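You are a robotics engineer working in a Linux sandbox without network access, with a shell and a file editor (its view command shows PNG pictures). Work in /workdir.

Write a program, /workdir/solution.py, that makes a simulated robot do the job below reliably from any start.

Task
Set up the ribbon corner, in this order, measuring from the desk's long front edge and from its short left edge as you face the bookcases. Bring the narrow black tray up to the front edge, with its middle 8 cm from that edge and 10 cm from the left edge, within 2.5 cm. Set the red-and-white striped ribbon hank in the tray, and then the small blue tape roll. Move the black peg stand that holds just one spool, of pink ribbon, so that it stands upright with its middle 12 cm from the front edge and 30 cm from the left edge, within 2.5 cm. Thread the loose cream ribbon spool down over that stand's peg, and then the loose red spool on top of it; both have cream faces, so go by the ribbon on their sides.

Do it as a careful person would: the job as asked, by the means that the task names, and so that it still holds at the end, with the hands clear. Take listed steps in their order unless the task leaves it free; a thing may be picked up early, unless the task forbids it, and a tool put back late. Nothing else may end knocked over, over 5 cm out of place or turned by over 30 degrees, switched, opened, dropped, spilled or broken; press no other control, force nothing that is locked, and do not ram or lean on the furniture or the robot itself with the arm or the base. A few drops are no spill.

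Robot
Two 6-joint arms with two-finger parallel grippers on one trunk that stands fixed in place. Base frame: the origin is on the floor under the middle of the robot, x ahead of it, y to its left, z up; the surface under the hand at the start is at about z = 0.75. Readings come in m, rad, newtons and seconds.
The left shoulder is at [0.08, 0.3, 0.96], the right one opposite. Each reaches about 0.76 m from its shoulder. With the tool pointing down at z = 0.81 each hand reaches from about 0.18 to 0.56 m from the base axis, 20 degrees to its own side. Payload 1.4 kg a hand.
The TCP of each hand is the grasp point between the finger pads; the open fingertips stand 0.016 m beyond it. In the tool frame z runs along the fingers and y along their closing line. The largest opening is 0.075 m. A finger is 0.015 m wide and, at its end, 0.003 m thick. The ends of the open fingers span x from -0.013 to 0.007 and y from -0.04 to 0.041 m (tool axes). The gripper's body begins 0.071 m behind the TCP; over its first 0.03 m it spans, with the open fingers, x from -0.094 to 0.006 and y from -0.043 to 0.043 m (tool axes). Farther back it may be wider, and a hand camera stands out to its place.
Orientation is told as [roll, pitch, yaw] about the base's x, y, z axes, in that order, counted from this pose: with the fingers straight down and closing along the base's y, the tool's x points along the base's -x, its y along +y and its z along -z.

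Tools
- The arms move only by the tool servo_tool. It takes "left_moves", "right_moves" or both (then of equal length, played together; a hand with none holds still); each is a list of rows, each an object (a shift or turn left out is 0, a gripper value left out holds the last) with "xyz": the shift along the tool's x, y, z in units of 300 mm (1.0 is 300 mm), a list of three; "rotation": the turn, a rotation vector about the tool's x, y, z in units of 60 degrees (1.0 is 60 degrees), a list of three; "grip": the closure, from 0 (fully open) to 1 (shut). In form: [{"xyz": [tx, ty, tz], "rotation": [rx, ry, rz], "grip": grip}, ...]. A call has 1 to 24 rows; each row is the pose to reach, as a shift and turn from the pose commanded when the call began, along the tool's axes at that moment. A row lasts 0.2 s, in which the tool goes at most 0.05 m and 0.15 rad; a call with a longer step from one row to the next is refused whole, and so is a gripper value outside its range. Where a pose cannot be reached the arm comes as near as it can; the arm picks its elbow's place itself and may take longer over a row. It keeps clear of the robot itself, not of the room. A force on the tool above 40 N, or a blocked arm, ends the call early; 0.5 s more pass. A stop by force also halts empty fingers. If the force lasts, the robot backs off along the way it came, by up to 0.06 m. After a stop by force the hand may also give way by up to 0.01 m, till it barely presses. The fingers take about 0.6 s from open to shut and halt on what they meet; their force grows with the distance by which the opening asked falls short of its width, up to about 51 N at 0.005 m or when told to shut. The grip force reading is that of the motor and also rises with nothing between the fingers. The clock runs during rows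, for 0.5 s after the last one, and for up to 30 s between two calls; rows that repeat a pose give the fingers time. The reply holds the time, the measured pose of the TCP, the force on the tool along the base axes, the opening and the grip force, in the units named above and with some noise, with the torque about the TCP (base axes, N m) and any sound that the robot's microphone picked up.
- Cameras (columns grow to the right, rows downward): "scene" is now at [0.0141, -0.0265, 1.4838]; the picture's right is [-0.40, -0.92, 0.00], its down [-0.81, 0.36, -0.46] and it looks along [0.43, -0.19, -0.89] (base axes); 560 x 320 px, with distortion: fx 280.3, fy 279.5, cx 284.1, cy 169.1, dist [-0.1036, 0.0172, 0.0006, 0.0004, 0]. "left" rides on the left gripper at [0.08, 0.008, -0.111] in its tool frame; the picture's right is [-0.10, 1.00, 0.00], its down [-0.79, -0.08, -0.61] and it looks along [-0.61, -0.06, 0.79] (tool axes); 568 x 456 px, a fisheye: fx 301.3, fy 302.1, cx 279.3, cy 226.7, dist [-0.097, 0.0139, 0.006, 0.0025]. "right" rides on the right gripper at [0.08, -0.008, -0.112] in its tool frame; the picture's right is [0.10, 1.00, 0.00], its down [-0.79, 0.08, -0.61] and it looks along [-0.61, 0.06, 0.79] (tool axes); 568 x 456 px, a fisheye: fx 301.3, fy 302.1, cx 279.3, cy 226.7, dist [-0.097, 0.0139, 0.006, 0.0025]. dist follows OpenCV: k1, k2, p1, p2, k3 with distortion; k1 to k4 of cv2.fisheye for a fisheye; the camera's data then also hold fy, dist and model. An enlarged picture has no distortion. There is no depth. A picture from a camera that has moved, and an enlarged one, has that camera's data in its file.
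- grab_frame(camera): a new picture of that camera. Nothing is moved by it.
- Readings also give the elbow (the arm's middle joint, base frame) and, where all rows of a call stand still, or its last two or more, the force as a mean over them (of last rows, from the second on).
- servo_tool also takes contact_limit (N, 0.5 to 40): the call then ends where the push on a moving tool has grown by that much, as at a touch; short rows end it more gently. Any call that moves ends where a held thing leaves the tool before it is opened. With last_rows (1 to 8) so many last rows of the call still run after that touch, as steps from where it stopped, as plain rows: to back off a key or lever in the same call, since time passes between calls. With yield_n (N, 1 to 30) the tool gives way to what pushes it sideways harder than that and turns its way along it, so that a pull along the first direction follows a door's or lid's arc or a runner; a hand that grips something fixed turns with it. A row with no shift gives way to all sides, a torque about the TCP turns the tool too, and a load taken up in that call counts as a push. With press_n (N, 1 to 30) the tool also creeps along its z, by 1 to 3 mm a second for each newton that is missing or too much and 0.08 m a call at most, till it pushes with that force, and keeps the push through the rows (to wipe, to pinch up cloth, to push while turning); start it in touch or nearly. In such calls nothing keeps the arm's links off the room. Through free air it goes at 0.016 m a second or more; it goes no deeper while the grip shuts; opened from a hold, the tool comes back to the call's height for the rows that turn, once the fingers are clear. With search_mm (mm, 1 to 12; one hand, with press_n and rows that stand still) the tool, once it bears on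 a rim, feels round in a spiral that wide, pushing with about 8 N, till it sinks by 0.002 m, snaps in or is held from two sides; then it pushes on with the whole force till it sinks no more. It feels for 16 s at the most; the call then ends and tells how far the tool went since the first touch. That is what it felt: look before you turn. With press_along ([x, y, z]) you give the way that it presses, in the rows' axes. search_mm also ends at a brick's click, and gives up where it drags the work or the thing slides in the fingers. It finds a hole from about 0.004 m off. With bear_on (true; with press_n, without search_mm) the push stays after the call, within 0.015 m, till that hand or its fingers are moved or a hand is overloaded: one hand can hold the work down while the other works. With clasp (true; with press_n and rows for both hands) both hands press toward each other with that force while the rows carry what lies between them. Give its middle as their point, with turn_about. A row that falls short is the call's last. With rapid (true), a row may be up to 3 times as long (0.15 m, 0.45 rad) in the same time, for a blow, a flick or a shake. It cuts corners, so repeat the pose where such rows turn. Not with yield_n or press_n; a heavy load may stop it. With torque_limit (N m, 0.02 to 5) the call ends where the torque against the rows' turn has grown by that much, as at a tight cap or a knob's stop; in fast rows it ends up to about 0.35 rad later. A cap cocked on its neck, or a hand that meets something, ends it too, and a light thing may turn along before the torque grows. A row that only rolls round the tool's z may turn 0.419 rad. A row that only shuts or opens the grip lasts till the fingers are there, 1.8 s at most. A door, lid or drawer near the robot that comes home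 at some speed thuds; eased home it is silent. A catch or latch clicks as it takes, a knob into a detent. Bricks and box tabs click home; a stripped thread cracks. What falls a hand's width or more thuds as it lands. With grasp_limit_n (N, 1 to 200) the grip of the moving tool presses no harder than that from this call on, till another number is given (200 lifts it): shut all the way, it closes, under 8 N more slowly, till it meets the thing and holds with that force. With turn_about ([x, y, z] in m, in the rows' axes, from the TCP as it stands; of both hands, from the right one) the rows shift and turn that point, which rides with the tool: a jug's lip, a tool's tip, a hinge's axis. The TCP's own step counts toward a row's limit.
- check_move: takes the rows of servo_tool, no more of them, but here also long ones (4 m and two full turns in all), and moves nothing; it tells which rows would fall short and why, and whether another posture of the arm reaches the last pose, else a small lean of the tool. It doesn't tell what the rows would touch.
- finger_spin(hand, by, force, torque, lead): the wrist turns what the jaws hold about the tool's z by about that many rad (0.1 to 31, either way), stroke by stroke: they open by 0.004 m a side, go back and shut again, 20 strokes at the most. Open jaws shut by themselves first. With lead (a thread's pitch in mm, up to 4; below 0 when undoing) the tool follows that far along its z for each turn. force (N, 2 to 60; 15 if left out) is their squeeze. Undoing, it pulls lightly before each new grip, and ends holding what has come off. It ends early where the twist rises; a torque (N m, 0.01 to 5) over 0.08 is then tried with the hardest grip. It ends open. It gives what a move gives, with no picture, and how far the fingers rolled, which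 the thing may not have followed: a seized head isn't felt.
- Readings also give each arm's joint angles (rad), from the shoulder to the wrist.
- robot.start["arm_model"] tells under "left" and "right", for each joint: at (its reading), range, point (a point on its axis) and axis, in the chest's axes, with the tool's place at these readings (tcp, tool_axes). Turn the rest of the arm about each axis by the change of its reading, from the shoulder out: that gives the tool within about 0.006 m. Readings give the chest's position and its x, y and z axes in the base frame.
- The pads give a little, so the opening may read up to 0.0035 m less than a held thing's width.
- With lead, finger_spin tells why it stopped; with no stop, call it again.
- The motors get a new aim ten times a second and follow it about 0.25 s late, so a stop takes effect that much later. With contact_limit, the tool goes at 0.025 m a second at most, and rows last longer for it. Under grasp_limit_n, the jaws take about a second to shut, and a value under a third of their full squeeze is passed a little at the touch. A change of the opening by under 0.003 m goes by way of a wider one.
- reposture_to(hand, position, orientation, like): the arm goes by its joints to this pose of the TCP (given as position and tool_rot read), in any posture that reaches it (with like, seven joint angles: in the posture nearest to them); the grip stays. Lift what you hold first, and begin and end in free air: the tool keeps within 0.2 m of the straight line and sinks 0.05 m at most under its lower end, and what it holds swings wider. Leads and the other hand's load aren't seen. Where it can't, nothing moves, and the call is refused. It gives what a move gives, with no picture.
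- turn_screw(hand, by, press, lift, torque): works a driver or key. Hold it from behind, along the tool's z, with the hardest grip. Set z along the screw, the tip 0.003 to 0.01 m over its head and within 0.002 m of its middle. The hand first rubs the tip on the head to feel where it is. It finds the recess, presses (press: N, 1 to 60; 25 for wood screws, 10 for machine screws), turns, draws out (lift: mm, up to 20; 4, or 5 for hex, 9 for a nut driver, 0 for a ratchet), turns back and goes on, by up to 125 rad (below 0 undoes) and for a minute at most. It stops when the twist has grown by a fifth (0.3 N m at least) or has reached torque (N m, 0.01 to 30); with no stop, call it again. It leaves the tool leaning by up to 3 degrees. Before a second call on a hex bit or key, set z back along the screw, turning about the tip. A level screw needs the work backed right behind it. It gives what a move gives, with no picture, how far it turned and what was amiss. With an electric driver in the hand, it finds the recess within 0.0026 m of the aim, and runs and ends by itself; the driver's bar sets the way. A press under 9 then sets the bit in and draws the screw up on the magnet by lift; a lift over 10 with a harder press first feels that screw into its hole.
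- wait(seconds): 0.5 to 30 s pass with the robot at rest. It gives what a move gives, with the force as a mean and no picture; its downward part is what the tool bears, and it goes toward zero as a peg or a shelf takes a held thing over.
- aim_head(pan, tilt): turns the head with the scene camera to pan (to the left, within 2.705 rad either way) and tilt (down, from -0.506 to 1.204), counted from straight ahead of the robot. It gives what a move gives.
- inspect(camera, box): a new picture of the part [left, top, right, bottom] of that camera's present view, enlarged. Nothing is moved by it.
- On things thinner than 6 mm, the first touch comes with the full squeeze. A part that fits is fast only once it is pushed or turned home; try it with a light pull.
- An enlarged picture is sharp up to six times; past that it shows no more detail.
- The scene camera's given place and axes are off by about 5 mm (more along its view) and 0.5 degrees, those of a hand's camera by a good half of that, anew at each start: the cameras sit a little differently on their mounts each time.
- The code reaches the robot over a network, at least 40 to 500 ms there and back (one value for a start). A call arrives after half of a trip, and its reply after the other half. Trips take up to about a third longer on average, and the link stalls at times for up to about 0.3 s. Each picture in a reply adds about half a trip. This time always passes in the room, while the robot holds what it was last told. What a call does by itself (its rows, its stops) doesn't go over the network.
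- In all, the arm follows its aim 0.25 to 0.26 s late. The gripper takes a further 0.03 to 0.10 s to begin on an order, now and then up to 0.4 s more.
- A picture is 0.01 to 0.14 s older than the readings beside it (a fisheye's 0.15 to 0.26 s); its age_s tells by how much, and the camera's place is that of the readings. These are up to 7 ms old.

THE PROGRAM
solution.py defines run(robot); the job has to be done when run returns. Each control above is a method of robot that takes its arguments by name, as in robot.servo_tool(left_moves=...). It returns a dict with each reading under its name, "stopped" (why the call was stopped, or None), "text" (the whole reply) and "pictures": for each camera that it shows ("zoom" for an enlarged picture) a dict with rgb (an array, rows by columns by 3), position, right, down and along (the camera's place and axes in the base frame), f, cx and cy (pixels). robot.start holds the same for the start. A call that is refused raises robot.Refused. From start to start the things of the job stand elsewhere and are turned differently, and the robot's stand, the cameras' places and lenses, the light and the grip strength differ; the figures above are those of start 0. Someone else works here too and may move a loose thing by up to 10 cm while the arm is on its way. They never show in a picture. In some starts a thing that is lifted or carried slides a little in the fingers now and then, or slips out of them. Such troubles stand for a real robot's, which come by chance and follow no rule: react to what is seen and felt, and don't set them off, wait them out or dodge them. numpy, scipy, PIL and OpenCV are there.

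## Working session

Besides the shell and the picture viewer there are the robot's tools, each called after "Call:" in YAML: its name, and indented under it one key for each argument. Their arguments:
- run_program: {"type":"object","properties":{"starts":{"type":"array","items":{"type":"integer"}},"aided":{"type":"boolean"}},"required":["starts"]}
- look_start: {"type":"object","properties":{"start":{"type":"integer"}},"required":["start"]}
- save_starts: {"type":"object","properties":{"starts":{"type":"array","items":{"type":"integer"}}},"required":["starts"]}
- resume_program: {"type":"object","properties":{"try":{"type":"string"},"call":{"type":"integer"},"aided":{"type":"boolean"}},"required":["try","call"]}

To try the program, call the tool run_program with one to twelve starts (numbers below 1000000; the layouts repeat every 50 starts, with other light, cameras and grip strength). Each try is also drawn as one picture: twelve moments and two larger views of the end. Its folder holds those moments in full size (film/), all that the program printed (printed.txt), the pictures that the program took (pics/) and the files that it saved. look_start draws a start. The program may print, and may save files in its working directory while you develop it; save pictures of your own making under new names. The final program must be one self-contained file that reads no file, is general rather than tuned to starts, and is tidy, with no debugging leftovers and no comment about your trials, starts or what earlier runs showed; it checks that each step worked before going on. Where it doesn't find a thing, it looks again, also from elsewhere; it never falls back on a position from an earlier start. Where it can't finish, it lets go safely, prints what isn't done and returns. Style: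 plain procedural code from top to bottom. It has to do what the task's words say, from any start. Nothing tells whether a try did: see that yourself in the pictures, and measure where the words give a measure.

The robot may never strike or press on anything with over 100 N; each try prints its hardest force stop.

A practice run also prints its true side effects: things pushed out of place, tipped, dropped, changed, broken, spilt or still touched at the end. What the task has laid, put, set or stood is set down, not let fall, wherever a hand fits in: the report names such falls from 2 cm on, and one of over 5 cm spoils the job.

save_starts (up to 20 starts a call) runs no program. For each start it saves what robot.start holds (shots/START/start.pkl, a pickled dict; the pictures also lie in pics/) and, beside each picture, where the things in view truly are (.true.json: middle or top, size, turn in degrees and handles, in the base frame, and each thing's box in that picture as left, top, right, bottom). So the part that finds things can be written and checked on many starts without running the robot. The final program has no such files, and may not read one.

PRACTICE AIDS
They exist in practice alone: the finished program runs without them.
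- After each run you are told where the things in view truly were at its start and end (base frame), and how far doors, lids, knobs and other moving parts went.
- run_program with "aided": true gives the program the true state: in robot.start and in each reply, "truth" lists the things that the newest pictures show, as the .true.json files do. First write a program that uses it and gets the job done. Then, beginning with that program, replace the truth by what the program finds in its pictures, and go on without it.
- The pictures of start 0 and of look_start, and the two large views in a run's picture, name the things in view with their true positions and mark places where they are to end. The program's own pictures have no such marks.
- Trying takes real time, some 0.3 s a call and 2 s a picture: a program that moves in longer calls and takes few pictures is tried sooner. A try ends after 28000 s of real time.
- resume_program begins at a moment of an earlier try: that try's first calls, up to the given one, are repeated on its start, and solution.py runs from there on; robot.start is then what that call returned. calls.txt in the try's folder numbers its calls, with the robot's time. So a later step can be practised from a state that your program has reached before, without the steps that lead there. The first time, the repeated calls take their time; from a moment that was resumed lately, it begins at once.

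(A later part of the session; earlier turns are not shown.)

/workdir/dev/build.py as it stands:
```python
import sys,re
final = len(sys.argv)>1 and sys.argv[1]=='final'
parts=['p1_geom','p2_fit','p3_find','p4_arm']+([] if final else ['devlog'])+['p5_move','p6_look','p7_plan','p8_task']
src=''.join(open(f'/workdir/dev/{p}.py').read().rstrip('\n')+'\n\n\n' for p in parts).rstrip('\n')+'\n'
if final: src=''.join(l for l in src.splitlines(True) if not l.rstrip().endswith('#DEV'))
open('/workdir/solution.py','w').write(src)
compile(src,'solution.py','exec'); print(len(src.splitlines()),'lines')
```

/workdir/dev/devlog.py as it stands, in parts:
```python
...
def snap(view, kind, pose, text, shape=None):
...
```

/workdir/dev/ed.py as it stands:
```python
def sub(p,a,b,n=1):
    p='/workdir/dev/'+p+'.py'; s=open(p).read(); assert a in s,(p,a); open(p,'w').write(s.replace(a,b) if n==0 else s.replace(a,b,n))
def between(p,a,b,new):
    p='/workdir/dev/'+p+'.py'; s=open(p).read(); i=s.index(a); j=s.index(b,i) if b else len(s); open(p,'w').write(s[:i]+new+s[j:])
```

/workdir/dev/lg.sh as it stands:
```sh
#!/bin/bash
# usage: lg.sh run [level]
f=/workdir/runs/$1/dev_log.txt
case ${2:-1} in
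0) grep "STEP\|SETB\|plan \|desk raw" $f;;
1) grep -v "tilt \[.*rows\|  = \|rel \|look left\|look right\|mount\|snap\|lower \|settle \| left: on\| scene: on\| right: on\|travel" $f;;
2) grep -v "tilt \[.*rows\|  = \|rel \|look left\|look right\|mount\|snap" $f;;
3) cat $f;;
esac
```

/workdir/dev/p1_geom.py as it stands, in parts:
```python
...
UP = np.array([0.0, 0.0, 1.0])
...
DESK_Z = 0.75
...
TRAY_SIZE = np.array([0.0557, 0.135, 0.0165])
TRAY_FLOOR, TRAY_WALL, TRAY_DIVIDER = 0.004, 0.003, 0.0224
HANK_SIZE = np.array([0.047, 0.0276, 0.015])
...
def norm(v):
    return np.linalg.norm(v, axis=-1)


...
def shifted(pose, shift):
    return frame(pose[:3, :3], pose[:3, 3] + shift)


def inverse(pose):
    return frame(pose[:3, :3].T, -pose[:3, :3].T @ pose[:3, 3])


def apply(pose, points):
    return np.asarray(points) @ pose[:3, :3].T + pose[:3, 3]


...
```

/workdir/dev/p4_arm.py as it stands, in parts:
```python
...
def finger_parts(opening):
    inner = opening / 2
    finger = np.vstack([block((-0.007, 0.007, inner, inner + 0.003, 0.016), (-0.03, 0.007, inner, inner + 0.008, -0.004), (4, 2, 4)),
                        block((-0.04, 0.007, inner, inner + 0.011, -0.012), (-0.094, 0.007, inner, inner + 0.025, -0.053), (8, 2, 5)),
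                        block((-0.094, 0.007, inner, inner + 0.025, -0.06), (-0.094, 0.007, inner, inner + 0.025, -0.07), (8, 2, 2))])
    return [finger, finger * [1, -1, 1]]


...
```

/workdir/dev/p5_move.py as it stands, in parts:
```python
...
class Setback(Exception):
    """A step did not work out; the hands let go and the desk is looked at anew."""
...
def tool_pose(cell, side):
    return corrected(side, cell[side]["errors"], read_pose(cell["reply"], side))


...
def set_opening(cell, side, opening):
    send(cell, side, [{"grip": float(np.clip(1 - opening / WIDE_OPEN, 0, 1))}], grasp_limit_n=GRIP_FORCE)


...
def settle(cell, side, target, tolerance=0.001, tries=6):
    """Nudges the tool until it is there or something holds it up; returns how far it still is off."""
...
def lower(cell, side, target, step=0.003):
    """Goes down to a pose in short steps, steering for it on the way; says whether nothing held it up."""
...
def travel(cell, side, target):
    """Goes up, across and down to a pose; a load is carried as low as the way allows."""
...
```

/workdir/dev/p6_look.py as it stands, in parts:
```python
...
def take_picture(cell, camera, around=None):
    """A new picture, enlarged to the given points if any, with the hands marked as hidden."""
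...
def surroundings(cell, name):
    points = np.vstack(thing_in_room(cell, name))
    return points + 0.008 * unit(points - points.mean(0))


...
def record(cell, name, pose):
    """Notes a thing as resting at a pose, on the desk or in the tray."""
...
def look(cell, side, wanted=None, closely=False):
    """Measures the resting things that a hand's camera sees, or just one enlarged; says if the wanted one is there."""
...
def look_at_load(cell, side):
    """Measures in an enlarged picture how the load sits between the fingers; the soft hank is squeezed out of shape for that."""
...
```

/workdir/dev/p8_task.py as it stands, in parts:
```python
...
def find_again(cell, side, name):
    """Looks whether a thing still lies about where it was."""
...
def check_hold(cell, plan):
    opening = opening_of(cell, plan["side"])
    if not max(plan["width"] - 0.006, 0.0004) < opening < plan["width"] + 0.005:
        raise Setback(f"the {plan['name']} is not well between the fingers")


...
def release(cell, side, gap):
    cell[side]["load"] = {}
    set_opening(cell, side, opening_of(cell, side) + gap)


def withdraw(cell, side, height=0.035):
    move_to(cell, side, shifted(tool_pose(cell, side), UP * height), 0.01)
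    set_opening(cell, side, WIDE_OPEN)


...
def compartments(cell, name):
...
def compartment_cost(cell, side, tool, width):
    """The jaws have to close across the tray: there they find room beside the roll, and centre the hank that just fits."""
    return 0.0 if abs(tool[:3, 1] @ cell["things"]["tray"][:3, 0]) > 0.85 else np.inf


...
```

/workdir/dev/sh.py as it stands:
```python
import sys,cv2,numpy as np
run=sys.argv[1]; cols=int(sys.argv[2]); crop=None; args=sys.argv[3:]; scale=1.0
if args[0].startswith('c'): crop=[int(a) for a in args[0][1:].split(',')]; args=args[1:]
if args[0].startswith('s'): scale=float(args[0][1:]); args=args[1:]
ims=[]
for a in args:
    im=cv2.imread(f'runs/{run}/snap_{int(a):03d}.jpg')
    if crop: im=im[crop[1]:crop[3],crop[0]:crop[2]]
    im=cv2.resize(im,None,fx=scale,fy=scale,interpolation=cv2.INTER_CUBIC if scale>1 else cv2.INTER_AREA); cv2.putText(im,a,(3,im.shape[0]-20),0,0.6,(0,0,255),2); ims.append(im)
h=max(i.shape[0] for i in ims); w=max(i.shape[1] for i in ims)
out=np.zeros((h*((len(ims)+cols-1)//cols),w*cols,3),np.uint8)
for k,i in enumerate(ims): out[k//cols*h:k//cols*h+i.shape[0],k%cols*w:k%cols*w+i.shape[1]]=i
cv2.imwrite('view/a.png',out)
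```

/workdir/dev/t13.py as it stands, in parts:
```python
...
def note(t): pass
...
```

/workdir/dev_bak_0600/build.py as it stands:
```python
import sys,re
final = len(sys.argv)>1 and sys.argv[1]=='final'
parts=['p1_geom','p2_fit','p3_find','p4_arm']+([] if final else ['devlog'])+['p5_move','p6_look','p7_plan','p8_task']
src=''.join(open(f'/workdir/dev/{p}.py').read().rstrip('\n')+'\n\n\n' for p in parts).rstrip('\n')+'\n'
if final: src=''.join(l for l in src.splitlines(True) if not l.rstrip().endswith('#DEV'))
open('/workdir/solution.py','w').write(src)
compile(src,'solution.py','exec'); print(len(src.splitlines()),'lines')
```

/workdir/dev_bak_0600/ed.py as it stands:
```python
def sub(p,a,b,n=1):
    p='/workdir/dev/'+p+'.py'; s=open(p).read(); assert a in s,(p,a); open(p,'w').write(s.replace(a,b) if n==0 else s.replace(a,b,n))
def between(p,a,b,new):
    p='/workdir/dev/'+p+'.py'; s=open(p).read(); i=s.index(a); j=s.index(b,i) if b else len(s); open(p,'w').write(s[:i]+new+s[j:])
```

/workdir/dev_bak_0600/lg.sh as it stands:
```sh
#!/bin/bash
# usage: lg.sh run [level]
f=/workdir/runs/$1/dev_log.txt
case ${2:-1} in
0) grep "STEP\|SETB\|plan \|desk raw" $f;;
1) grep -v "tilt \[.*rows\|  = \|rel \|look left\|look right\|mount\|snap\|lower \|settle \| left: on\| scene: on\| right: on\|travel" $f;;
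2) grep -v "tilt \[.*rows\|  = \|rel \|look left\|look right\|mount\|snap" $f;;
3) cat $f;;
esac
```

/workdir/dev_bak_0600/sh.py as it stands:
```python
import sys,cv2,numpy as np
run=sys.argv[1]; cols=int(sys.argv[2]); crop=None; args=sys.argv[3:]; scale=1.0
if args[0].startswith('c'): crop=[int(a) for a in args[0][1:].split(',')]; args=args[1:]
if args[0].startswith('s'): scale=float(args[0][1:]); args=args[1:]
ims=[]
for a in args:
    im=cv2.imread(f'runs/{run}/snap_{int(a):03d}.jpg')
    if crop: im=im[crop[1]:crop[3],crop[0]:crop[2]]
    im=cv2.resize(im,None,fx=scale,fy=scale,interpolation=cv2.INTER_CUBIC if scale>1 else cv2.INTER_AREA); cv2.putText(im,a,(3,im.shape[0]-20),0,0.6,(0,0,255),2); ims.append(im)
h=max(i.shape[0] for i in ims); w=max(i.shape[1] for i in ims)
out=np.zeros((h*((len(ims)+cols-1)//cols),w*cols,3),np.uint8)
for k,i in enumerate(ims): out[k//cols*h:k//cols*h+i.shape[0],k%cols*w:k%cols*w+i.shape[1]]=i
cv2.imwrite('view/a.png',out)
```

```bash
cd /workdir && cat > /tmp/e2.py <<'EOF'
exec(open('dev/ed.py').read())
between('p8_task', 'def set_in_tray(', 'def compartments(', '''def with_fingertips_at(tool, height):
    """The tool raised or lowered so that its fingertips are this high over the desk."""
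    return shifted(tool, UP * (DESK_Z + height - apply(tool, np.vstack(finger_parts(0.04)))[:, 2].min()))


def tuck_in_hank(cell, side):
    """Draws the fingers together just over the hank, which nudges an end that lies on the rim into the tray."""
    settle(cell, side, with_fingertips_at(tool_pose(cell, side), TRAY_FLOOR + HANK_SIZE[2] + 0.003), 0.0015, 3)
    set_opening(cell, side, HANK_SIZE[0] - 0.011)
    set_opening(cell, side, HANK_SIZE[0] + 0.01)


def set_in_tray(cell, plan):
    """Lines the load up over its compartment and lowers it in, as far as there is room for the fingers."""
    name, side, things = plan["name"], plan["side"], cell["things"]
    in_tray = inverse(things["tray"]) @ plan["goal"]
    rim = TRAY_SIZE[2] - TRAY_FLOOR

    def over_goal(height):
        return shifted(things["tray"] @ aim @ inverse(cell[side]["load"][name]), UP * height)

    def measure():
        check_hold(cell, plan)
        find_again(cell, side, "tray")
        offset = (inverse(things["tray"]) @ things[name] - aim)[:3, 3]
        note(f"  over compartment: {np.round(offset * 1e3, 1)}")  #DEV
        return offset

    aim = in_tray
    travel(cell, side, over_goal(rim + 0.018))
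    for shift in (0.0, 0.0, 0.002, -0.002, 0.0, 0.004, -0.004):
        aim = shifted(in_tray, [0, shift, 0])
        settle(cell, side, over_goal(rim + 0.012), 0.002, 2)
        look_at_load(cell, side)
        measure()
        lower(cell, side, over_goal(rim + 0.003))
        if norm(measure()[:2]) > 0.0015:
            continue
        lowest = 0.001 if name == "roll" else (with_fingertips_at(over_goal(0.0), TRAY_SIZE[2]) - over_goal(0.0))[2, 3]
        lower(cell, side, over_goal(lowest))
        if measure()[2] < lowest + 0.003:
            break
    else:
        raise Setback(f"the {name} does not go into the tray")
    release(cell, side, 0.005 if name == "roll" else 0.014)
    record(cell, name, things[name])
    if name == "hank":
        snap(take_picture(cell, side, surroundings(cell, name)), name, things[name], "released")  #DEV
        tuck_in_hank(cell, side)
    withdraw(cell, side)
    look(cell, side, name)
    snap(take_picture(cell, side, surroundings(cell, name)), name, things[name], "set")  #DEV


''')
between('p8_task', 'def compartment_cost(', '# ---------------------------------------------------------------- threading', '''def compartment_cost(cell, side, tool, width):
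    """The jaws have to close across the tray: there they find room beside the roll, and centre the hank that just fits."""
    across = abs(tool[:3, 1] @ cell["things"]["tray"][:3, 0]) > 0.85
    steep = tool[2, 2] < -0.85 or width != HANK_SIZE[0]
    return 0.0 if across and steep else np.inf


''')
EOF
python3 /tmp/e2.py && python3 dev/build.py && nproc && (for a in 0 10 20 30; do python3 dev/t13.py $a $((a+10)) > /tmp/t13_$a.txt 2>&1 & done; wait; cat /tmp/t13_{0,10,20,30}.txt | cut -c1-260)
```

```text
1630 lines
2
0 6 tray:l p-0 y-90>-90 c0.0|hank:l p28 y42>-90 c0.5|roll:r p15 y90>90 c0.1|stand:r p28 y-0>-0 c0.2|cream:r p-16 y-75>-75 c2.9|red s:r p-20 y-75>-75 c2.9 2s
1 6 tray:l p-0 y-90>-90 c0.0|hank:l p-0 y49>-90 c0.2|roll:l p-0 y60>60 c0.0|stand:r p28 y-0>-0 c0.2|cream:r p-20 y-75>-75 c2.9|red s:r p-20 y-75>-75 c2.9 2s
2 6 tray:l p38 y-0>-0 c1.0|hank:l p-0 y-121>-90 c0.1|roll:l p-0 y-120>-120 c0.0|stand:r p28 y-0>-0 c0.2|cream:r p-16 y-75>-75 c2.9|red s:r p-20 y-75>-75 c2.9 2s
3 6 tray:l p28 y-0>-0 c3.9|hank:l p-0 y-74>-90 c0.0|roll:l p15 y30>60 c0.1|stand:r p15 y-0>-0 c0.1|cream:r p-20 y-75>-75 c2.9|red s:r p-20 y-75>-75 c2.9 3s
4 6 tray:l p28 y-90>-90 c0.4|hank:l p-0 y12>-90 c0.2|roll:l p-0 y60>60 c0.0|stand:r p38 y-0>-0 c0.4|cream:r p-20 y-75>-75 c2.9|red s:r p-20 y-75>-75 c2.9 2s
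5 6 tray:l p38 y-0>-0 c1.0|hank:l p-0 y-19>-90 c0.1|roll:l p28 y-75>-75 c0.2|stand:r p28 y-0>-0 c0.2|cream:r p-20 y-75>-75 c2.9|red s:r p-20 y-75>-75 c2.9 2s
6 6 tray:l p45 y-0>-0 c1.4|hank:l p15 y-58>-90 c0.2|roll:l p28 y-90>-90 c0.2|stand:r p28 y-0>-0 c0.2|cream:r p-16 y-75>-75 c3.0|red s:r p-20 y-75>-75 c3.0 2s
7 6 tray:r p38 y-0>-0 c1.2|hank:l p-0 y-125>-90 c0.5|roll:l p-0 y60>60 c0.0|stand:r p28 y-0>-0 c0.2|cream:r p-16 y-75>-75 c3.0|red s:r p-20 y-75>-75 c3.1 2s
8 6 tray:l p28 y-0>-0 c2.6|hank:l p15 y30>-90 c0.3|roll:l p-0 y60>60 c0.0|stand:r p28 y-0>-0 c0.2|cream:r p-20 y-75>-75 c3.0|red s:r p-20 y-75>-75 c3.0 2s
9 6 tray:l p15 y-0>-0 c0.7|hank:l p-0 y-56>-90 c0.1|roll:l p-0 y60>60 c0.0|stand:r p38 y-0>-0 c0.4|cream:r p-20 y-90>-75 c3.1|red s:r p-20 y-75>-75 c3.0 2s
10 6 tray:l p38 y-0>-0 c1.4|hank:l p-0 y-73>-90 c0.0|roll:l p28 y-45>-60 c0.3|stand:l p38 y-45>-45 c0.4|cream:r p-20 y-75>-75 c3.2|red s:r p-20 y-75>-75 c3.2 2s
11 6 tray:l p45 y-0>-0 c1.2|hank:l p-0 y52>90 c0.1|roll:l p-0 y60>60 c0.0|stand:r p45 y15>15 c0.6|cream:r p-20 y135>-75 c4.2|red s:r p-20 y-75>-75 c3.3 2s
12 6 tray:l p45 y-0>-0 c1.6|hank:l p28 y-31>-90 c2.2|roll:l p28 y-60>-60 c0.2|stand:r p38 y-0>-0 c0.4|cream:r p-20 y-105>-75 c3.0|red s:r p-20 y-90>-90 c3.0 2s
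13 6 tray:l p50 y-0>-0 c3.1|hank:l p15 y-10>-90 c0.2|roll:l p-0 y60>60 c0.0|stand:r p28 y-0>-0 c0.2|cream:r p-16 y-75>-75 c3.0|red s:r p-20 y-75>-75 c3.0 2s
14 6 tray:l p28 y-0>-0 c0.8|hank:l p28 y32>-90 c1.2|roll:l p-0 y60>60 c0.0|stand:r p38 y-0>-0 c0.4|cream:r p-20 y-90>-75 c2.9|red s:r p-20 y-75>-75 c3.3 2s
15 6 tray:l p38 y-0>-0 c1.3|hank:l p15 y-39>-90 c0.2|roll:l p-0 y60>60 c0.0|stand:r p28 y15>15 c0.2|cream:r p-20 y-75>-75 c2.7|red s:r p-20 y-75>-75 c2.7 2s
16 6 tray:l p15 y-0>-0 c1.8|hank:l p-0 y-84>-90 c0.0|roll:l p-0 y60>60 c0.0|stand:r p28 y-0>-0 c0.2|cream:r p-20 y-75>-75 c2.9|red s:r p-20 y-75>-75 c2.9 2s
17 6 tray:l p28 y-0>-0 c0.8|hank:l p15 y-82>-90 c0.1|roll:l p28 y-75>-75 c0.2|stand:r p28 y-0>-0 c0.2|cream:r p-20 y-90>-75 c3.0|red s:r p-20 y-90>-90 c3.0 2s
18 6 tray:l p28 y-0>-0 c0.8|hank:l p-0 y58>90 c0.2|roll:l p28 y-90>-90 c0.2|stand:r p28 y-0>-0 c0.2|cream:r p-20 y-75>-75 c2.7|red s:r p-20 y-75>-75 c2.7 2s
19 6 tray:l p15 y-90>-90 c0.1|hank:l p-0 y-76>-90 c0.0|roll:l p-0 y-120>-120 c0.0|stand:l p28 y-45>-45 c0.2|cream:r p-20 y-75>-75 c3.0|red s:r p-20 y-75>-75 c3.0 3s
20 6 tray:l p45 y-0>-0 c1.7|hank:l p-0 y54>90 c0.2|roll:l p-0 y60>60 c0.0|stand:r p28 y-0>-0 c0.2|cream:r p-20 y-75>-75 c2.9|red s:r p-20 y-75>-75 c2.9 2s
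21 7 tray:l p50 y-0>-0 c5.2|hank:l p38 y-43>-0 c1.5|hank:l p15 y-90>-90 c0.1|roll:l p38 y-30>-60 c0.5|stand:r p28 y15>15 c0.3|cream:r p-20 y-75>-75 c3.0|red s:r p-20 y-90>-90 c3.1 2s
22 6 tray:l p28 y-90>-90 c0.5|hank:l p-0 y-108>-90 c0.0|roll:l p-0 y-120>-120 c0.0|stand:r p28 y15>15 c0.3|cream:r p-16 y-90>-75 c3.0|red s:r p-20 y-75>-75 c3.1 2s
23 6 tray:l p28 y-90>-90 c0.2|hank:l p-0 y-15>-90 c0.1|roll:l p15 y-60>-60 c0.1|stand:r p28 y15>15 c0.2|cream:r p-20 y-75>-75 c2.9|red s:r p-20 y-75>-75 c2.9 3s
24 6 tray:l p28 y-0>-0 c1.0|hank:l p15 y-41>-90 c0.2|roll:r p15 y90>90 c0.1|stand:r p28 y-0>-0 c0.2|cream:r p-16 y-75>-75 c3.0|red s:r p-20 y-75>-75 c3.1 2s
25 6 tray:l p-0 y-90>-90 c0.0|hank:l p-0 y-61>-90 c0.1|roll:l p-0 y-105>-105 c0.0|stand:l p28 y-45>-45 c0.2|cream:r p-16 y-60>-60 c3.0|red s:r p-20 y-60>-60 c3.1 3s
26 6 tray:l p38 y-0>-0 c1.1|hank:l p15 y47>90 c0.4|roll:l p15 y-30>-60 c0.2|stand:r p38 y-0>-0 c0.4|cream:r p-20 y-75>-75 c3.1|red s:r p-20 y-75>-75 c3.1 2s
27 6 tray:l p28 y-0>-0 c0.8|hank:l p-0 y-115>-90 c0.0|roll:l p-0 y-120>-120 c0.0|stand:r p28 y-0>-0 c0.2|cream:r p-20 y-75>-75 c2.7|red s:r p-20 y-75>-75 c2.7 2s
28 6 tray:l p28 y-90>-90 c0.2|hank:l p-0 y-46>-90 c0.1|roll:l p-0 y-90>-90 c0.0|stand:r p15 y-0>-0 c0.1|cream:r p-20 y-75>-75 c3.1|red s:r p-20 y-75>-75 c3.1 2s
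29 6 tray:l p-0 y-90>-90 c0.0|hank:l p-0 y-115>-90 c0.0|roll:l p-0 y75>75 c0.0|stand:r p28 y-0>-0 c0.2|cream:r p-20 y-75>-75 c2.9|red s:r p-20 y-75>-75 c2.9 2s
30 6 tray:l p28 y-0>-0 c0.8|hank:l p28 y60>-90 c0.5|roll:l p-0 y60>60 c0.0|stand:r p28 y30>30 c0.2|cream:r p-20 y-75>-75 c3.0|red s:r p-20 y-75>-75 c3.0 3s
31 7 tray:l p15 y-0>-0 c0.8|hank:l p28 y-30>-0 c1.3|hank:l p15 y-90>-90 c0.1|roll:l p-0 y60>60 c0.0|stand:r p28 y30>30 c0.3|cream:r p-20 y-90>-75 c2.9|red s:r p-20 y-75>-75 c3.4 2s
32 6 tray:l p28 y-0>-0 c2.6|hank:l p-0 y-119>-90 c0.1|roll:l p-0 y-120>-120 c0.0|stand:r p15 y-0>-0 c0.1|cream:r p-20 y-75>-75 c3.0|red s:r p-20 y-75>-75 c3.0 2s
33 6 tray:l p15 y-90>-90 c0.1|hank:l p-0 y29>-90 c0.2|roll:l p-0 y-120>-120 c0.0|stand:r p28 y-0>-0 c0.2|cream:r p-20 y-75>-75 c2.8|red s:r p-20 y-75>-75 c2.8 3s
34 7 tray:l p38 y-0>-0 c1.0|hank:l p28 y2>-0 c1.5|hank:l p-0 y-90>-90 c0.0|roll:l p28 y-75>-75 c0.2|stand:r p28 y15>15 c0.2|cream:r p-20 y-90>-75 c2.8|red s:r p-20 y-75>-75 c3.2 2s
35 6 tray:l p45 y-0>-0 c1.2|hank:l p15 y28>90 c0.2|roll:l p-0 y-120>-120 c0.0|stand:r p38 y-0>-0 c0.4|cream:r p-20 y-75>-75 c2.9|red s:r p-20 y-75>-75 c3.4 2s
36 6 tray:l p38 y-0>-0 c1.2|hank:l p28 y36>-90 c0.6|roll:l p28 y-30>-60 c0.4|stand:r p45 y-0>-0 c0.6|cream:r p-20 y120>-75 c3.3|red s:r p-20 y-75>-75 c3.3 2s
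37 6 tray:l p38 y-0>-0 c1.0|hank:l p15 y-73>-90 c0.1|roll:r p15 y90>90 c0.1|stand:r p28 y-0>-0 c0.2|cream:r p-16 y-75>-75 c2.9|red s:r p-20 y-75>-75 c2.9 2s
38 6 tray:l p45 y-0>-0 c1.2|hank:l p28 y14>-90 c0.4|roll:l p28 y-45>-60 c0.3|stand:r p38 y-0>-0 c0.4|cream:r p-20 y-90>-75 c2.8|red s:r p-20 y-75>-75 c3.3 2s
39 6 tray:l p15 y-90>-90 c0.2|hank:l p-0 y-31>-90 c0.1|roll:l p-0 y60>60 c0.0|stand:r p28 y-0>-0 c0.2|cream:r p-20 y-75>-75 c2.9|red s:r p-20 y-75>-75 c2.9 2s
```

Call:
run_program:
  starts: [71,57,12]

```text
start 71: the program ran to its end; ended at 447 s after 394 calls; force stops 0; side effects: none; picture: runs/026_start71/film.png
truly, at the start (base frame, m): ribbon tray middle [0.684, -0.06, 0.758], turned 0.0 degrees; white packing desk middle [0.805, -0.95, 0.375], turned -90.0 degrees; striped ribbon hank middle [0.637, 0.167, 0.757], turned -43.0 degrees; ribbon tray top [0.684, -0.06, 0.754], turned 0.0 degrees; washi tape roll middle [0.595, -0.001, 0.758], turned -143.0 degrees; tall ribbon stand middle [0.581, -0.133, 0.82], turned 158.0 degrees; ribbon spool middle [0.506, -0.242, 0.762], turned 140.0 degrees; ribbon spool middle [0.381, -0.211, 0.762], turned -140.0 degrees; sheet of tissue paper middle [0.455, -0.44, 0.75], its own corners [[0.355, -0.315, 0.75], [0.355, -0.565, 0.75], [0.555, -0.565, 0.75], [0.555, -0.315, 0.75]], 100% lying open; ribbon spool middle [0.581, -0.133, 0.77], turned 158.0 degrees; flat yellow parcel middle [0.753, -0.478, 0.757], turned -32.0 degrees; flat pink parcel middle [0.758, -0.484, 0.764], turned -31.0 degrees; bubble wrap sheet middle [0.749, -0.495, 0.752], turned -90.0 degrees; small filled mailer middle [0.798, -0.477, 0.833], turned -90.0 degrees
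truly, at the end (base frame, m): ribbon tray middle [0.414, 0.097, 0.758], turned 0.0 degrees; white packing desk middle [0.805, -0.95, 0.375], turned -90.0 degrees; striped ribbon hank middle [0.413, 0.054, 0.761], turned 0.0 degrees; ribbon tray top [0.414, 0.097, 0.754], turned 0.0 degrees; washi tape roll middle [0.416, 0.142, 0.762], turned -161.0 degrees; tall ribbon stand middle [0.452, -0.101, 0.82], turned 158.0 degrees; ribbon spool middle [0.452, -0.1, 0.793], turned 153.0 degrees; ribbon spool middle [0.451, -0.101, 0.816], turned -140.0 degrees; sheet of tissue paper middle [0.455, -0.44, 0.75], its own corners [[0.355, -0.315, 0.75], [0.355, -0.565, 0.75], [0.555, -0.565, 0.75], [0.555, -0.315, 0.75]], 100% lying open; ribbon spool middle [0.452, -0.101, 0.77], turned 158.0 degrees; flat yellow parcel middle [0.753, -0.478, 0.757], turned -32.0 degrees
Trying again: the cream spool is not where it was
The ribbon corner is set up.

start 57: the program ran to its end; ended at 413 s after 341 calls; force stops 0; side effects: none; picture: runs/026_start57/film.png
truly, at the start (base frame, m): ribbon tray middle [0.633, -0.074, 0.758], turned 0.0 degrees; white packing desk middle [0.755, -0.95, 0.375], turned -90.0 degrees; striped ribbon hank middle [0.537, 0.108, 0.757], turned 145.0 degrees; ribbon tray top [0.633, -0.074, 0.754], turned 0.0 degrees; washi tape roll middle [0.465, 0.168, 0.758], turned -78.0 degrees; tall ribbon stand middle [0.534, -0.107, 0.82], turned 73.0 degrees; ribbon spool middle [0.516, -0.234, 0.762], turned -93.0 degrees; ribbon spool middle [0.316, -0.205, 0.762], turned 2.0 degrees; sheet of tissue paper middle [0.405, -0.44, 0.75], its own corners [[0.305, -0.315, 0.75], [0.305, -0.565, 0.75], [0.505, -0.565,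 0.75], [0.505, -0.315, 0.75]], 100% lying open; ribbon spool middle [0.534, -0.107, 0.77], turned 73.0 degrees; flat yellow parcel middle [0.703, -0.478, 0.757], turned -32.0 degrees; flat pink parcel middle [0.708, -0.484, 0.764], turned -31.0 degrees; bubble wrap sheet middle [0.699, -0.495, 0.752], turned -90.0 degrees; small filled mailer middle [0.748, -0.477, 0.833], turned -90.0 degrees; crumpled filled mailer middle [0.826, -0.288, 0.85], turned -90.0 degrees
truly, at the end (base frame, m): ribbon tray middle [0.36, 0.104, 0.758], turned -2.0 degrees; white packing desk middle [0.755, -0.95, 0.375], turned -90.0 degrees; striped ribbon hank middle [0.358, 0.067, 0.761], turned -2.0 degrees; ribbon tray top [0.36, 0.104, 0.754], turned -2.0 degrees; washi tape roll middle [0.36, 0.151, 0.762], turned -78.0 degrees; tall ribbon stand middle [0.399, -0.101, 0.82], turned 72.0 degrees; ribbon spool middle [0.4, -0.102, 0.793], turned -93.0 degrees; ribbon spool middle [0.399, -0.102, 0.816], turned 2.0 degrees; sheet of tissue paper middle [0.405, -0.44, 0.75], its own corners [[0.305, -0.315, 0.75], [0.305, -0.565, 0.75], [0.505, -0.565, 0.75], [0.505, -0.315, 0.75]], 100% lying open; ribbon spool middle [0.399, -0.101, 0.77], turned 72.0 degrees; flat yellow parcel middle [0.703, -0.478, 0.757], turned -32.0 degrees; flat pink parcel middle [0.708, -0.484, 0.764], turned -31.0 degrees; bubble wrap sheet middle [0.699, -0.495, 0.752], turned -90.0 degrees; small filled mailer middle [0.748, -0.477, 0.833], turned -90.0 degrees
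The ribbon corner is set up.

start 12: the program ran to its end; ended at 651 s after 553 calls; force stops 0; side effects: none; picture: runs/026_start12/film.png
truly, at the start (base frame, m): ribbon tray middle [0.708, 0.116, 0.758], turned 0.0 degrees; white packing desk middle [0.805, -0.95, 0.375], turned -90.0 degrees; striped ribbon hank middle [0.629, 0.127, 0.757], turned 59.0 degrees; ribbon tray top [0.708, 0.116, 0.754], turned 0.0 degrees; washi tape roll middle [0.492, -0.049, 0.758], turned -113.0 degrees; tall ribbon stand middle [0.619, -0.133, 0.82], turned -119.0 degrees; ribbon spool middle [0.558, -0.254, 0.762], turned 149.0 degrees; ribbon spool middle [0.405, -0.213, 0.762], turned -120.0 degrees; sheet of tissue paper middle [0.455, -0.44, 0.75], its own corners [[0.355, -0.315, 0.75], [0.355, -0.565, 0.75], [0.555, -0.565, 0.75], [0.555, -0.315, 0.75]], 100% lying open; ribbon spool middle [0.619, -0.133, 0.77], turned -119.0 degrees; flat yellow parcel middle [0.753, -0.478, 0.757], turned -32.0 degrees; flat pink parcel middle [0.758, -0.484, 0.764], turned -31.0 degrees; bubble wrap sheet middle [0.749, -0.495, 0.752], turned -90.0 degrees; small filled mailer middle [0.798, -0.477, 0.833], turned -90.0 degrees
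truly, at the end (base frame, m): ribbon tray middle [0.414, 0.098, 0.758], turned 0.0 degrees; white packing desk middle [0.805, -0.95, 0.375], turned -90.0 degrees; striped ribbon hank middle [0.414, 0.056, 0.761], turned -1.0 degrees; ribbon tray top [0.414, 0.098, 0.754], turned 0.0 degrees; washi tape roll middle [0.412, 0.144, 0.762], turned -112.0 degrees; tall ribbon stand middle [0.451, -0.102, 0.82], turned -115.0 degrees; ribbon spool middle [0.451, -0.103, 0.793], turned 149.0 degrees; ribbon spool middle [0.452, -0.103, 0.816], turned -120.0 degrees; sheet of tissue paper middle [0.455, -0.44, 0.75], its own corners [[0.355, -0.315, 0.75], [0.355, -0.565, 0.75], [0.555, -0.565, 0.75], [0.555, -0.315, 0.75]], 100% lying open; ribbon spool middle [0.452, -0.102, 0.77], turned -115.0 degrees; flat yellow parcel middle [0.753, -0.478, 0.757], turned -32.0 degrees
Trying again: the tray has been moved
Trying again: the roll does not go into the tray
The ribbon corner is set up.
```

```bash
cd /workdir; dev/lg.sh 026_start12 1 | cut -c1-170 | head -150
```

```text
   7.9 desk raw [0.3151 0.2094] 0.004 closer (array([0.326, 0.208]), np.float64(0.0))
   7.9   redness -0.020041435956954956
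   7.9   redness 0.7507067918777466
   7.9 STEP tray
   7.9  plan tray: cost 1.42 left pick [ 0.685  0.192  0.773 -0.004  0.785  0.   ] place [ 0.39   0.174  0.773 -0.     0.785  0.   ] width 0.003
  18.5 SETBACK the tray has been moved
  25.7 STEP tray
  25.7  plan tray: cost 1.42 left pick [ 0.685  0.192  0.773 -0.003  0.785  0.   ] place [ 0.39   0.174  0.773 -0.     0.785  0.   ] width 0.003
  41.6   over rim: miss [-1.1  2.8 -0.6]
  47.6   at grip: seen=True miss [ 1.8 -1.6  0.4]
  50.2   shut: 0.0019 force 37.1
  51.8    in hand tray: [ 0.1  0.  -0.7] rot [-0.   0.6 -0. ] at [  1.1 -65.7  22.2]
  58.5    in hand tray: [ 0.1 -0.   0.1] rot [ 0. -0.  0.] at [  1.2 -65.7  22.3]
  70.6 STEP hank
  70.6  plan hank: cost inf 
  70.6  plan hank: cost 1.67 left pick [ 0.617  0.137  0.772 -0.557  0.663  0.   ] place [ 0.516  0.132  0.772 -1.571  0.663  0.   ] width 0.047
  84.5   over rim: miss [-0.2  1.2 -0.5]
  89.4   at grip: seen=True miss [0.3 1.6 0.5]
  91.5   shut: 0.0424 force 33.0
 111.7 STEP hank
 111.7  plan hank: cost 0.24 left pick [ 0.516  0.13   0.773 -1.586  0.489  0.   ] place [ 0.413  0.067  0.777 -1.56   0.489  0.   ] width 0.047
 124.2   over rim: miss [ 0.6 -0.1 -1. ]
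 130.1   at grip: seen=True miss [0.8 1.3 1.5]
 132.2   shut: 0.0426 force 31.5
 138.3   over compartment: [ 0.5 -1.8 26.2]
 142.0   over compartment: [-2.  -0.4 14.6]
 144.9   over compartment: [-1.1  1.8 24.1]
 149.8   over compartment: [-0.9  1.  13.6]
 152.4   over compartment: [ 0.3 -0.2 10. ]
 168.8 STEP roll
 168.8  plan roll: cost 0.24 left pick [ 0.485 -0.038  0.77  -1.047  0.489  0.   ] place [ 0.41   0.153  0.774 -1.073  0.489  0.   ] width 0.036
 181.3   over rim: miss [-0.5 -0.  -0.1]
 187.3   at grip: seen=True miss [ 0.7 -0.7  0.8]
 189.2   shut: 0.0347 force 35.3
 190.7    in hand roll: [ 0.5  0.  -0.7] rot [0.  0.7 0. ] at [ 4.6  0.3 11.3]
 197.7    in hand roll: [ 0.2  0.  -0.2] rot [0. 0. 0.] at [ 4.8  0.3 11.1]
 197.7   over compartment: [ 5.7 -1.8 29.4]
 204.0   over compartment: [-0.5  1.5 13.8]
 205.8    in hand roll: [-0.   0.  -0.1] rot [ 0. -0. -0.] at [ 4.8  0.2 11. ]
 205.8   over compartment: [ 0.7  1.5 23.5]
 209.7   over compartment: [ 1.  -0.7 15.9]
 218.0   over compartment: [-0.5  0.3  4.5]
 220.9    in hand roll: [-0.  0. -0.] rot [ 0. -0. -0.] at [ 4.8  0.3 11. ]
 220.9   over compartment: [ 1.2 -0.  25. ]
 225.0   over compartment: [-0.4 -0.5 15.2]
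 232.0   over compartment: [-0.5 -0.5  4.4]
 235.0    in hand roll: [0. 0. 0.] rot [ 0. -0. -0.] at [ 4.8  0.3 11. ]
 235.0   over compartment: [-1.1  0.3 24.1]
 237.8   over compartment: [-2.8 -0.4 16.2]
 239.3    in hand roll: [-0.   0.   0.1] rot [ 0. -0.  0.] at [ 4.8  0.3 11.1]
 239.3   over compartment: [ 0.3 -1.8 25.6]
 244.5   over compartment: [ 1.  -0.2 15.4]
 251.5   over compartment: [-0.6  1.5  4.3]
 254.4    in hand roll: [ 0.   0.  -0.1] rot [ 0. -0.  0.] at [ 4.8  0.3 11. ]
 254.4   over compartment: [-0.8  0.7 23.8]
 258.4   over compartment: [ 1.3 -1.  16.1]
 260.1    in hand roll: [0. 0. 0.] rot [0. 0. 0.] at [ 4.8  0.2 11.1]
 260.1   over compartment: [ 0.2  2.6 24. ]
 264.1   over compartment: [ 0.4  0.1 16.6]
 269.0   over compartment: [ 1.4 -1.2 13.7]
 269.0 SETBACK the roll does not go into the tray
 288.8 STEP roll
 288.8  plan roll: cost 0.24 left pick [ 0.483 -0.04   0.77  -1.047  0.489  0.   ] place [ 0.415  0.148  0.774 -1.087  0.489  0.   ] width 0.036
 302.7   over rim: miss [-0.2 -1.4 -0.3]
 311.1   at grip: seen=True miss [ 1.  -0.8 -0.3]
 313.1   shut: 0.0347 force 34.9
 314.7    in hand roll: [ 0.3  0.  -0.1] rot [0.  0.5 0. ] at [ 6.4  0.3 10.6]
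 321.8    in hand roll: [ 0.2  0.  -0.1] rot [0.  0.1 0. ] at [ 6.5  0.2 10.5]
 321.8   over compartment: [ 7.5 -3.3 26.5]
 326.9   over compartment: [ 0.3  0.4 14.6]
 334.0   over compartment: [1.2 1.  5.3]
 336.9    in hand roll: [-0.   0.  -0.1] rot [ 0. -0. -0.] at [ 6.5  0.2 10.4]
 336.9   over compartment: [ 3.   0.2 25.7]
 341.0   over compartment: [-1.7  0.8 16.4]
 342.4    in hand roll: [ 0.  0. -0.] rot [ 0. -0.  0.] at [ 6.6  0.3 10.4]
 342.4   over compartment: [ 0.5 -1.1 25.3]
 347.5   over compartment: [ 0.8 -0.8 15.1]
 354.5   over compartment: [ 0.3 -0.4  5. ]
 357.3    in hand roll: [0.  0.  0.1] rot [0. 0. 0.] at [ 6.6  0.3 10.5]
 357.3   over compartment: [ 1.4  1.6 24.2]
 361.4   over compartment: [ 1.5 -0.7 16.8]
 362.9    in hand roll: [-0.   0.  -0.1] rot [ 0.  -0.1  0. ] at [ 6.6  0.3 10.4]
 362.9   over compartment: [-2.9 -1.8 22.1]
 366.9   over compartment: [ 0.4 -0.8 16.3]
 371.7   over compartment: [ 0.3 -0.7 13.1]
 374.5    in hand roll: [0. 0. 0.] rot [ 0. -0.  0.] at [ 6.6  0.3 10.4]
 374.5   over compartment: [-0.7 -0.6 23.9]
 378.6   over compartment: [ 0.5  0.7 15.8]
 386.8   over compartment: [-0.6 -1.1  3.8]
 397.2 STEP tray
 397.2  plan tray: cost 1.42 left pick [ 0.427  0.098  0.77  -1.62   0.262  0.   ] place [ 0.406  0.109  0.77  -1.571  0.262  0.   ] width 0.0557
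 408.7   over rim: miss [ 0.7  0.4 -0.8]
 415.8   at grip: seen=True miss [1.1 0.7 1.3]
 417.7   shut: 0.0554 force 34.9
 419.2    in hand tray: [-0.   0.  -0.2] rot [ 0.  -0.2  0. ] at [ 2.3  0.3 10.1]
 420.9    in hand tray: [-0.1  0.   0.1] rot [ 0. -0.  0.] at [ 2.3  0.3 10.2]
 435.1 STEP stand
 435.1  plan stand: cost 0.44 right pick [ 0.607 -0.122  0.872 -0.     0.663  0.   ] place [ 0.442 -0.092  0.872 -0.     0.663  0.   ] width 0.008
 449.4   over rim: miss [-1.2 -0.5 -1. ]
 464.4   at grip: seen=True miss [ 0.5 -1.1  2.8]
 467.1   shut: 0.0067 force 50.4
 468.6    in hand stand: [0.  0.  0.6] rot [ 0.  -1.1  0. ] at [ 71.9   0.1 101.7]
 472.9    in hand stand: [-0.   0.   0.4] rot [-0.  -0.1  0. ] at [ 71.9   0.3 102. ]
 486.7 STEP cream spool
 486.7  plan cream spool: cost 2.68 right pick [ 0.551 -0.243  0.77  -1.571 -0.35   0.   ] place [ 0.446 -0.093  0.801 -1.571 -0.35   0.   ] width 0.068
 509.1   over rim: miss [-0.6  0.5 -0.8]
 518.5   at grip: seen=True miss [-1.4  0.   0.5]
 520.2   shut: 0.0669 force 34.0
 521.7    in hand cream spool: [-1.3  0.  -0.6] rot [-0.  0. -0.] at [-4.7  0.2  8.7]
 529.1   spool at [ -0.88   1.14 163.62] (scene z 164.7) force [2.9, 1.4, -0.2]
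 531.0   spool at [ -1.67   0.47 153.93] (scene z 155.6) force [-4.4, -0.6, -0.1]
 536.3   spool at [  0.06   0.16 143.13] (scene z 144.9) force [-2.0, 1.2, 0.4]
 541.4   spool at [  0.09  -0.01 133.03] (scene z 134.8) force [-0.9, 0.5, 0.8]
 567.6 STEP red spool
 567.6  plan red spool: cost 2.70 right pick [ 0.4   -0.203  0.77  -1.571 -0.35   0.   ] place [ 0.446 -0.094  0.824 -1.571 -0.35   0.   ] width 0.068
 586.9   over rim: miss [-1.7  0.5  0.6]
 596.1   at grip: seen=True miss [-1.6  0.2  0.8]
 597.6   shut: 0.0672 force 35.4
 599.1    in hand red spool: [-0.9  0.  -0.4] rot [ 0.  -0.1  0. ] at [-5.1  0.2  9.3]
 604.3   spool at [  2.26  -3.85 161.42] (scene z 162.5) force [-5.2, -2.2, -1.2]
 607.3   spool at [ -1.57   1.89 152.28] (scene z 154.2) force [-2.2, -1.2, -0.1]
 611.3   spool at [ -0.5    1.9  142.71] (scene z 144.7) force [0.9, 2.0, 0.3]
 613.3   spool at [ -0.37   0.43 152.29] (scene z 154.2) force [-1.5, 0.6, -3.0]
 618.4   spool at [  0.22  -0.66 144.25] (scene z 146.1) force [0.1, 0.3, 1.3]
 623.5   spool at [  0.57  -0.6  133.4 ] (scene z 135.2) force [-0.8, -0.9, 0.6]
```

```bash
cd /workdir && awk '$1>=205 && $1<=236' runs/026_start12/dev_log.txt | grep -v "tilt \[\|look left" | cut -c1-150; grep "snap" runs/026_start12/dev_log.txt | awk '$1>=150 && $1<=400' | grep -v "stand\|spool" | awk '{printf "%s:%s:%s ", $1,$3,$4}' | cut -c1-1800
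```

```text
 205.8   settle left n=1 miss=[-1.1 -0.8  0.7] twist=0.3
 205.8     snap 40 roll 0.97
 205.8    in hand roll: [-0.   0.  -0.1] rot [ 0. -0. -0.] at [ 4.8  0.2 11. ]
 205.8     snap 41 tray 0.98
 205.8    rel tray [-15.5 -23.4  53.5] zoom=False
 205.8   over compartment: [ 0.7  1.5 23.5]
 205.8   lower left off=[0.7 1.5 8. ] F=[-0.7, 0.5, -3.2]
 207.5   lower left off=[-0.2  0.4  6.3] F=[-2.7, 1.3, 1.4]
 208.6   lower left off=[-0.6  0.8  2.8] F=[-0.4, 0.5, 2.0]
 209.7   lower left off=[ 0.4 -0.4  0.3] F=[-0.3, 0.9, 1.6]
 209.7     snap 42 tray 0.98
 209.7    rel tray [-17.  -22.1  46.2] zoom=False
 209.7   over compartment: [ 1.  -0.7 15.9]
 209.7   lower left off=[ 0.9 -0.6 14.9] F=[-0.3, 0.9, 1.6]
 211.2   lower left off=[ 0.2 -0.6 11.8] F=[-3.5, 2.3, 0.2]
 212.3   lower left off=[0.7 0.1 9.8] F=[0.0, -0.2, 1.0]
 213.4   lower left off=[-0.1 -0.1  6.4] F=[-2.2, 0.7, 1.7]
 214.5   lower left off=[-0.7 -0.4  4.8] F=[-2.4, 0.3, 3.5]
 215.7   lower left off=[ 1.7 -1.6  4.1] F=[-4.2, 1.1, 4.6]
 216.8   lower left off=[ 2.1 -1.6  3.8] F=[-4.5, 1.7, 5.1]
 218.0   lower left off=[ 2.1 -1.7  3.6] F=[-1.8, 0.5, 7.5]
 218.0     snap 43 tray 0.96
 218.0    rel tray [-23.8 -22.1  37.2] zoom=False
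 218.0   over compartment: [-0.5  0.3  4.5]
 220.9   settle left n=2 miss=[-0.3  0.5 -0.6] twist=0.5
 220.9     snap 44 roll 0.97
 220.9    in hand roll: [-0.  0. -0.] rot [ 0. -0. -0.] at [ 4.8  0.3 11. ]
 220.9     snap 45 tray 0.98
 220.9    rel tray [-15.  -23.2  54.8] zoom=False
 220.9   over compartment: [ 1.2 -0.  25. ]
 220.9   lower left off=[ 1.1 -0.   9.5] F=[0.2, 0.1, -1.5]
 222.7   lower left off=[0.2 0.7 6. ] F=[-0.1, -0.2, 2.5]
 223.8   lower left off=[-0.6  1.2  1.9] F=[-1.1, 0.1, 1.2]
 225.0   lower left off=[-0.9 -0.1 -0.3] F=[1.0, -0.1, 0.7]
 225.0     snap 46 tray 0.96
 225.0    rel tray [-20.2 -21.9  46.5] zoom=False
 225.0   over compartment: [-0.4 -0.5 15.2]
 225.0   lower left off=[-0.4 -0.5 14.2] F=[1.0, -0.1, 0.7]
 226.4   lower left off=[ 0.   0.5 12.1] F=[-2.1, 1.1, 1.6]
 227.5   lower left off=[-0.4 -0.1  8.4] F=[2.2, 0.8, 0.3]
 228.6   lower left off=[-1.  -0.4  4.9] F=[2.0, -1.0, 0.6]
 229.8   lower left off=[-1.  -1.2  3.7] F=[-2.1, 1.4, 2.4]
 230.9   lower left off=[ 0.6 -0.2  3.7] F=[-3.9, 0.8, 3.9]
 232.0   lower left off=[ 1.7 -1.7  3.5] F=[-2.7, 1.9, 4.9]
 232.0     snap 47 tray 0.98
 232.0    rel tray [-24.9 -22.2  37.2] zoom=False
 232.0   over compartment: [-0.5 -0.5  4.4]
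 235.0   settle left n=2 miss=[-0.2 -0.7  0.4] twist=0.1
 235.0     snap 48 roll 0.98
 235.0    in hand roll: [0. 0. 0.] rot [ 0. -0. -0.] at [ 4.8  0.3 11. ]
 235.0     snap 49 tray 1.00
 235.0    rel tray [-13.6 -20.1  52.7] zoom=False
 235.0   over compartment: [-1.1  0.3 24.1]
 235.0   lower left off=[-1.1  0.3  8.6] F=[0.2, 0.2, -2.4]
152.4:27:tray 153.7:28:released 161.4:29:hank 161.4:30:set 168.8:31:tray 168.8:31:hank 168.8:31:roll 175.6:32:roll 177.3:33:roll 181.3:34:roll 187.3:35:roll 190.7:36:roll 197.7:37:roll 197.7:38:tray 204.0:39:tray 205.8:40:roll 205.8:41:tray 209.7:42:tray 218.0:43:tray 220.9:44:roll 220.9:45:tray 225.0:46:tray 232.0:47:tray 235.0:48:roll 235.0:49:tray 237.8:50:tray 239.3:51:roll 239.3:52:tray 244.5:53:tray 251.5:54:tray 254.4:55:roll 254.4:56:tray 258.4:57:tray 260.1:58:roll 260.1:59:tray 264.1:60:tray 269.0:61:tray 288.8:62:tray 288.8:62:hank 288.8:62:roll 295.5:63:roll 297.2:64:roll 302.7:65:roll 311.1:66:roll 314.7:67:roll 321.8:68:roll 321.8:69:tray 326.9:70:tray 334.0:71:tray 336.9:72:roll 336.9:73:tray 341.0:74:tray 342.4:75:roll 342.4:76:tray 347.5:77:tray 354.5:78:tray 357.3:79:roll 357.3:80:tray 361.4:81:tray 362.9:82:roll 362.9:83:tray 366.9:84:tray 371.7:85:tray 374.5:86:roll 374.5:87:tray 378.6:88:tray 386.8:89:tray 391.1:90:roll 391.1:90:hank 391.1:91:set 397.2:92:tray 397.2:92:hank 397.2:92:roll 
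```

```bash
cd /workdir && python3 dev/sh.py 026_start12 3 28 30 43 47 90 91
```

```text
(no output)
```

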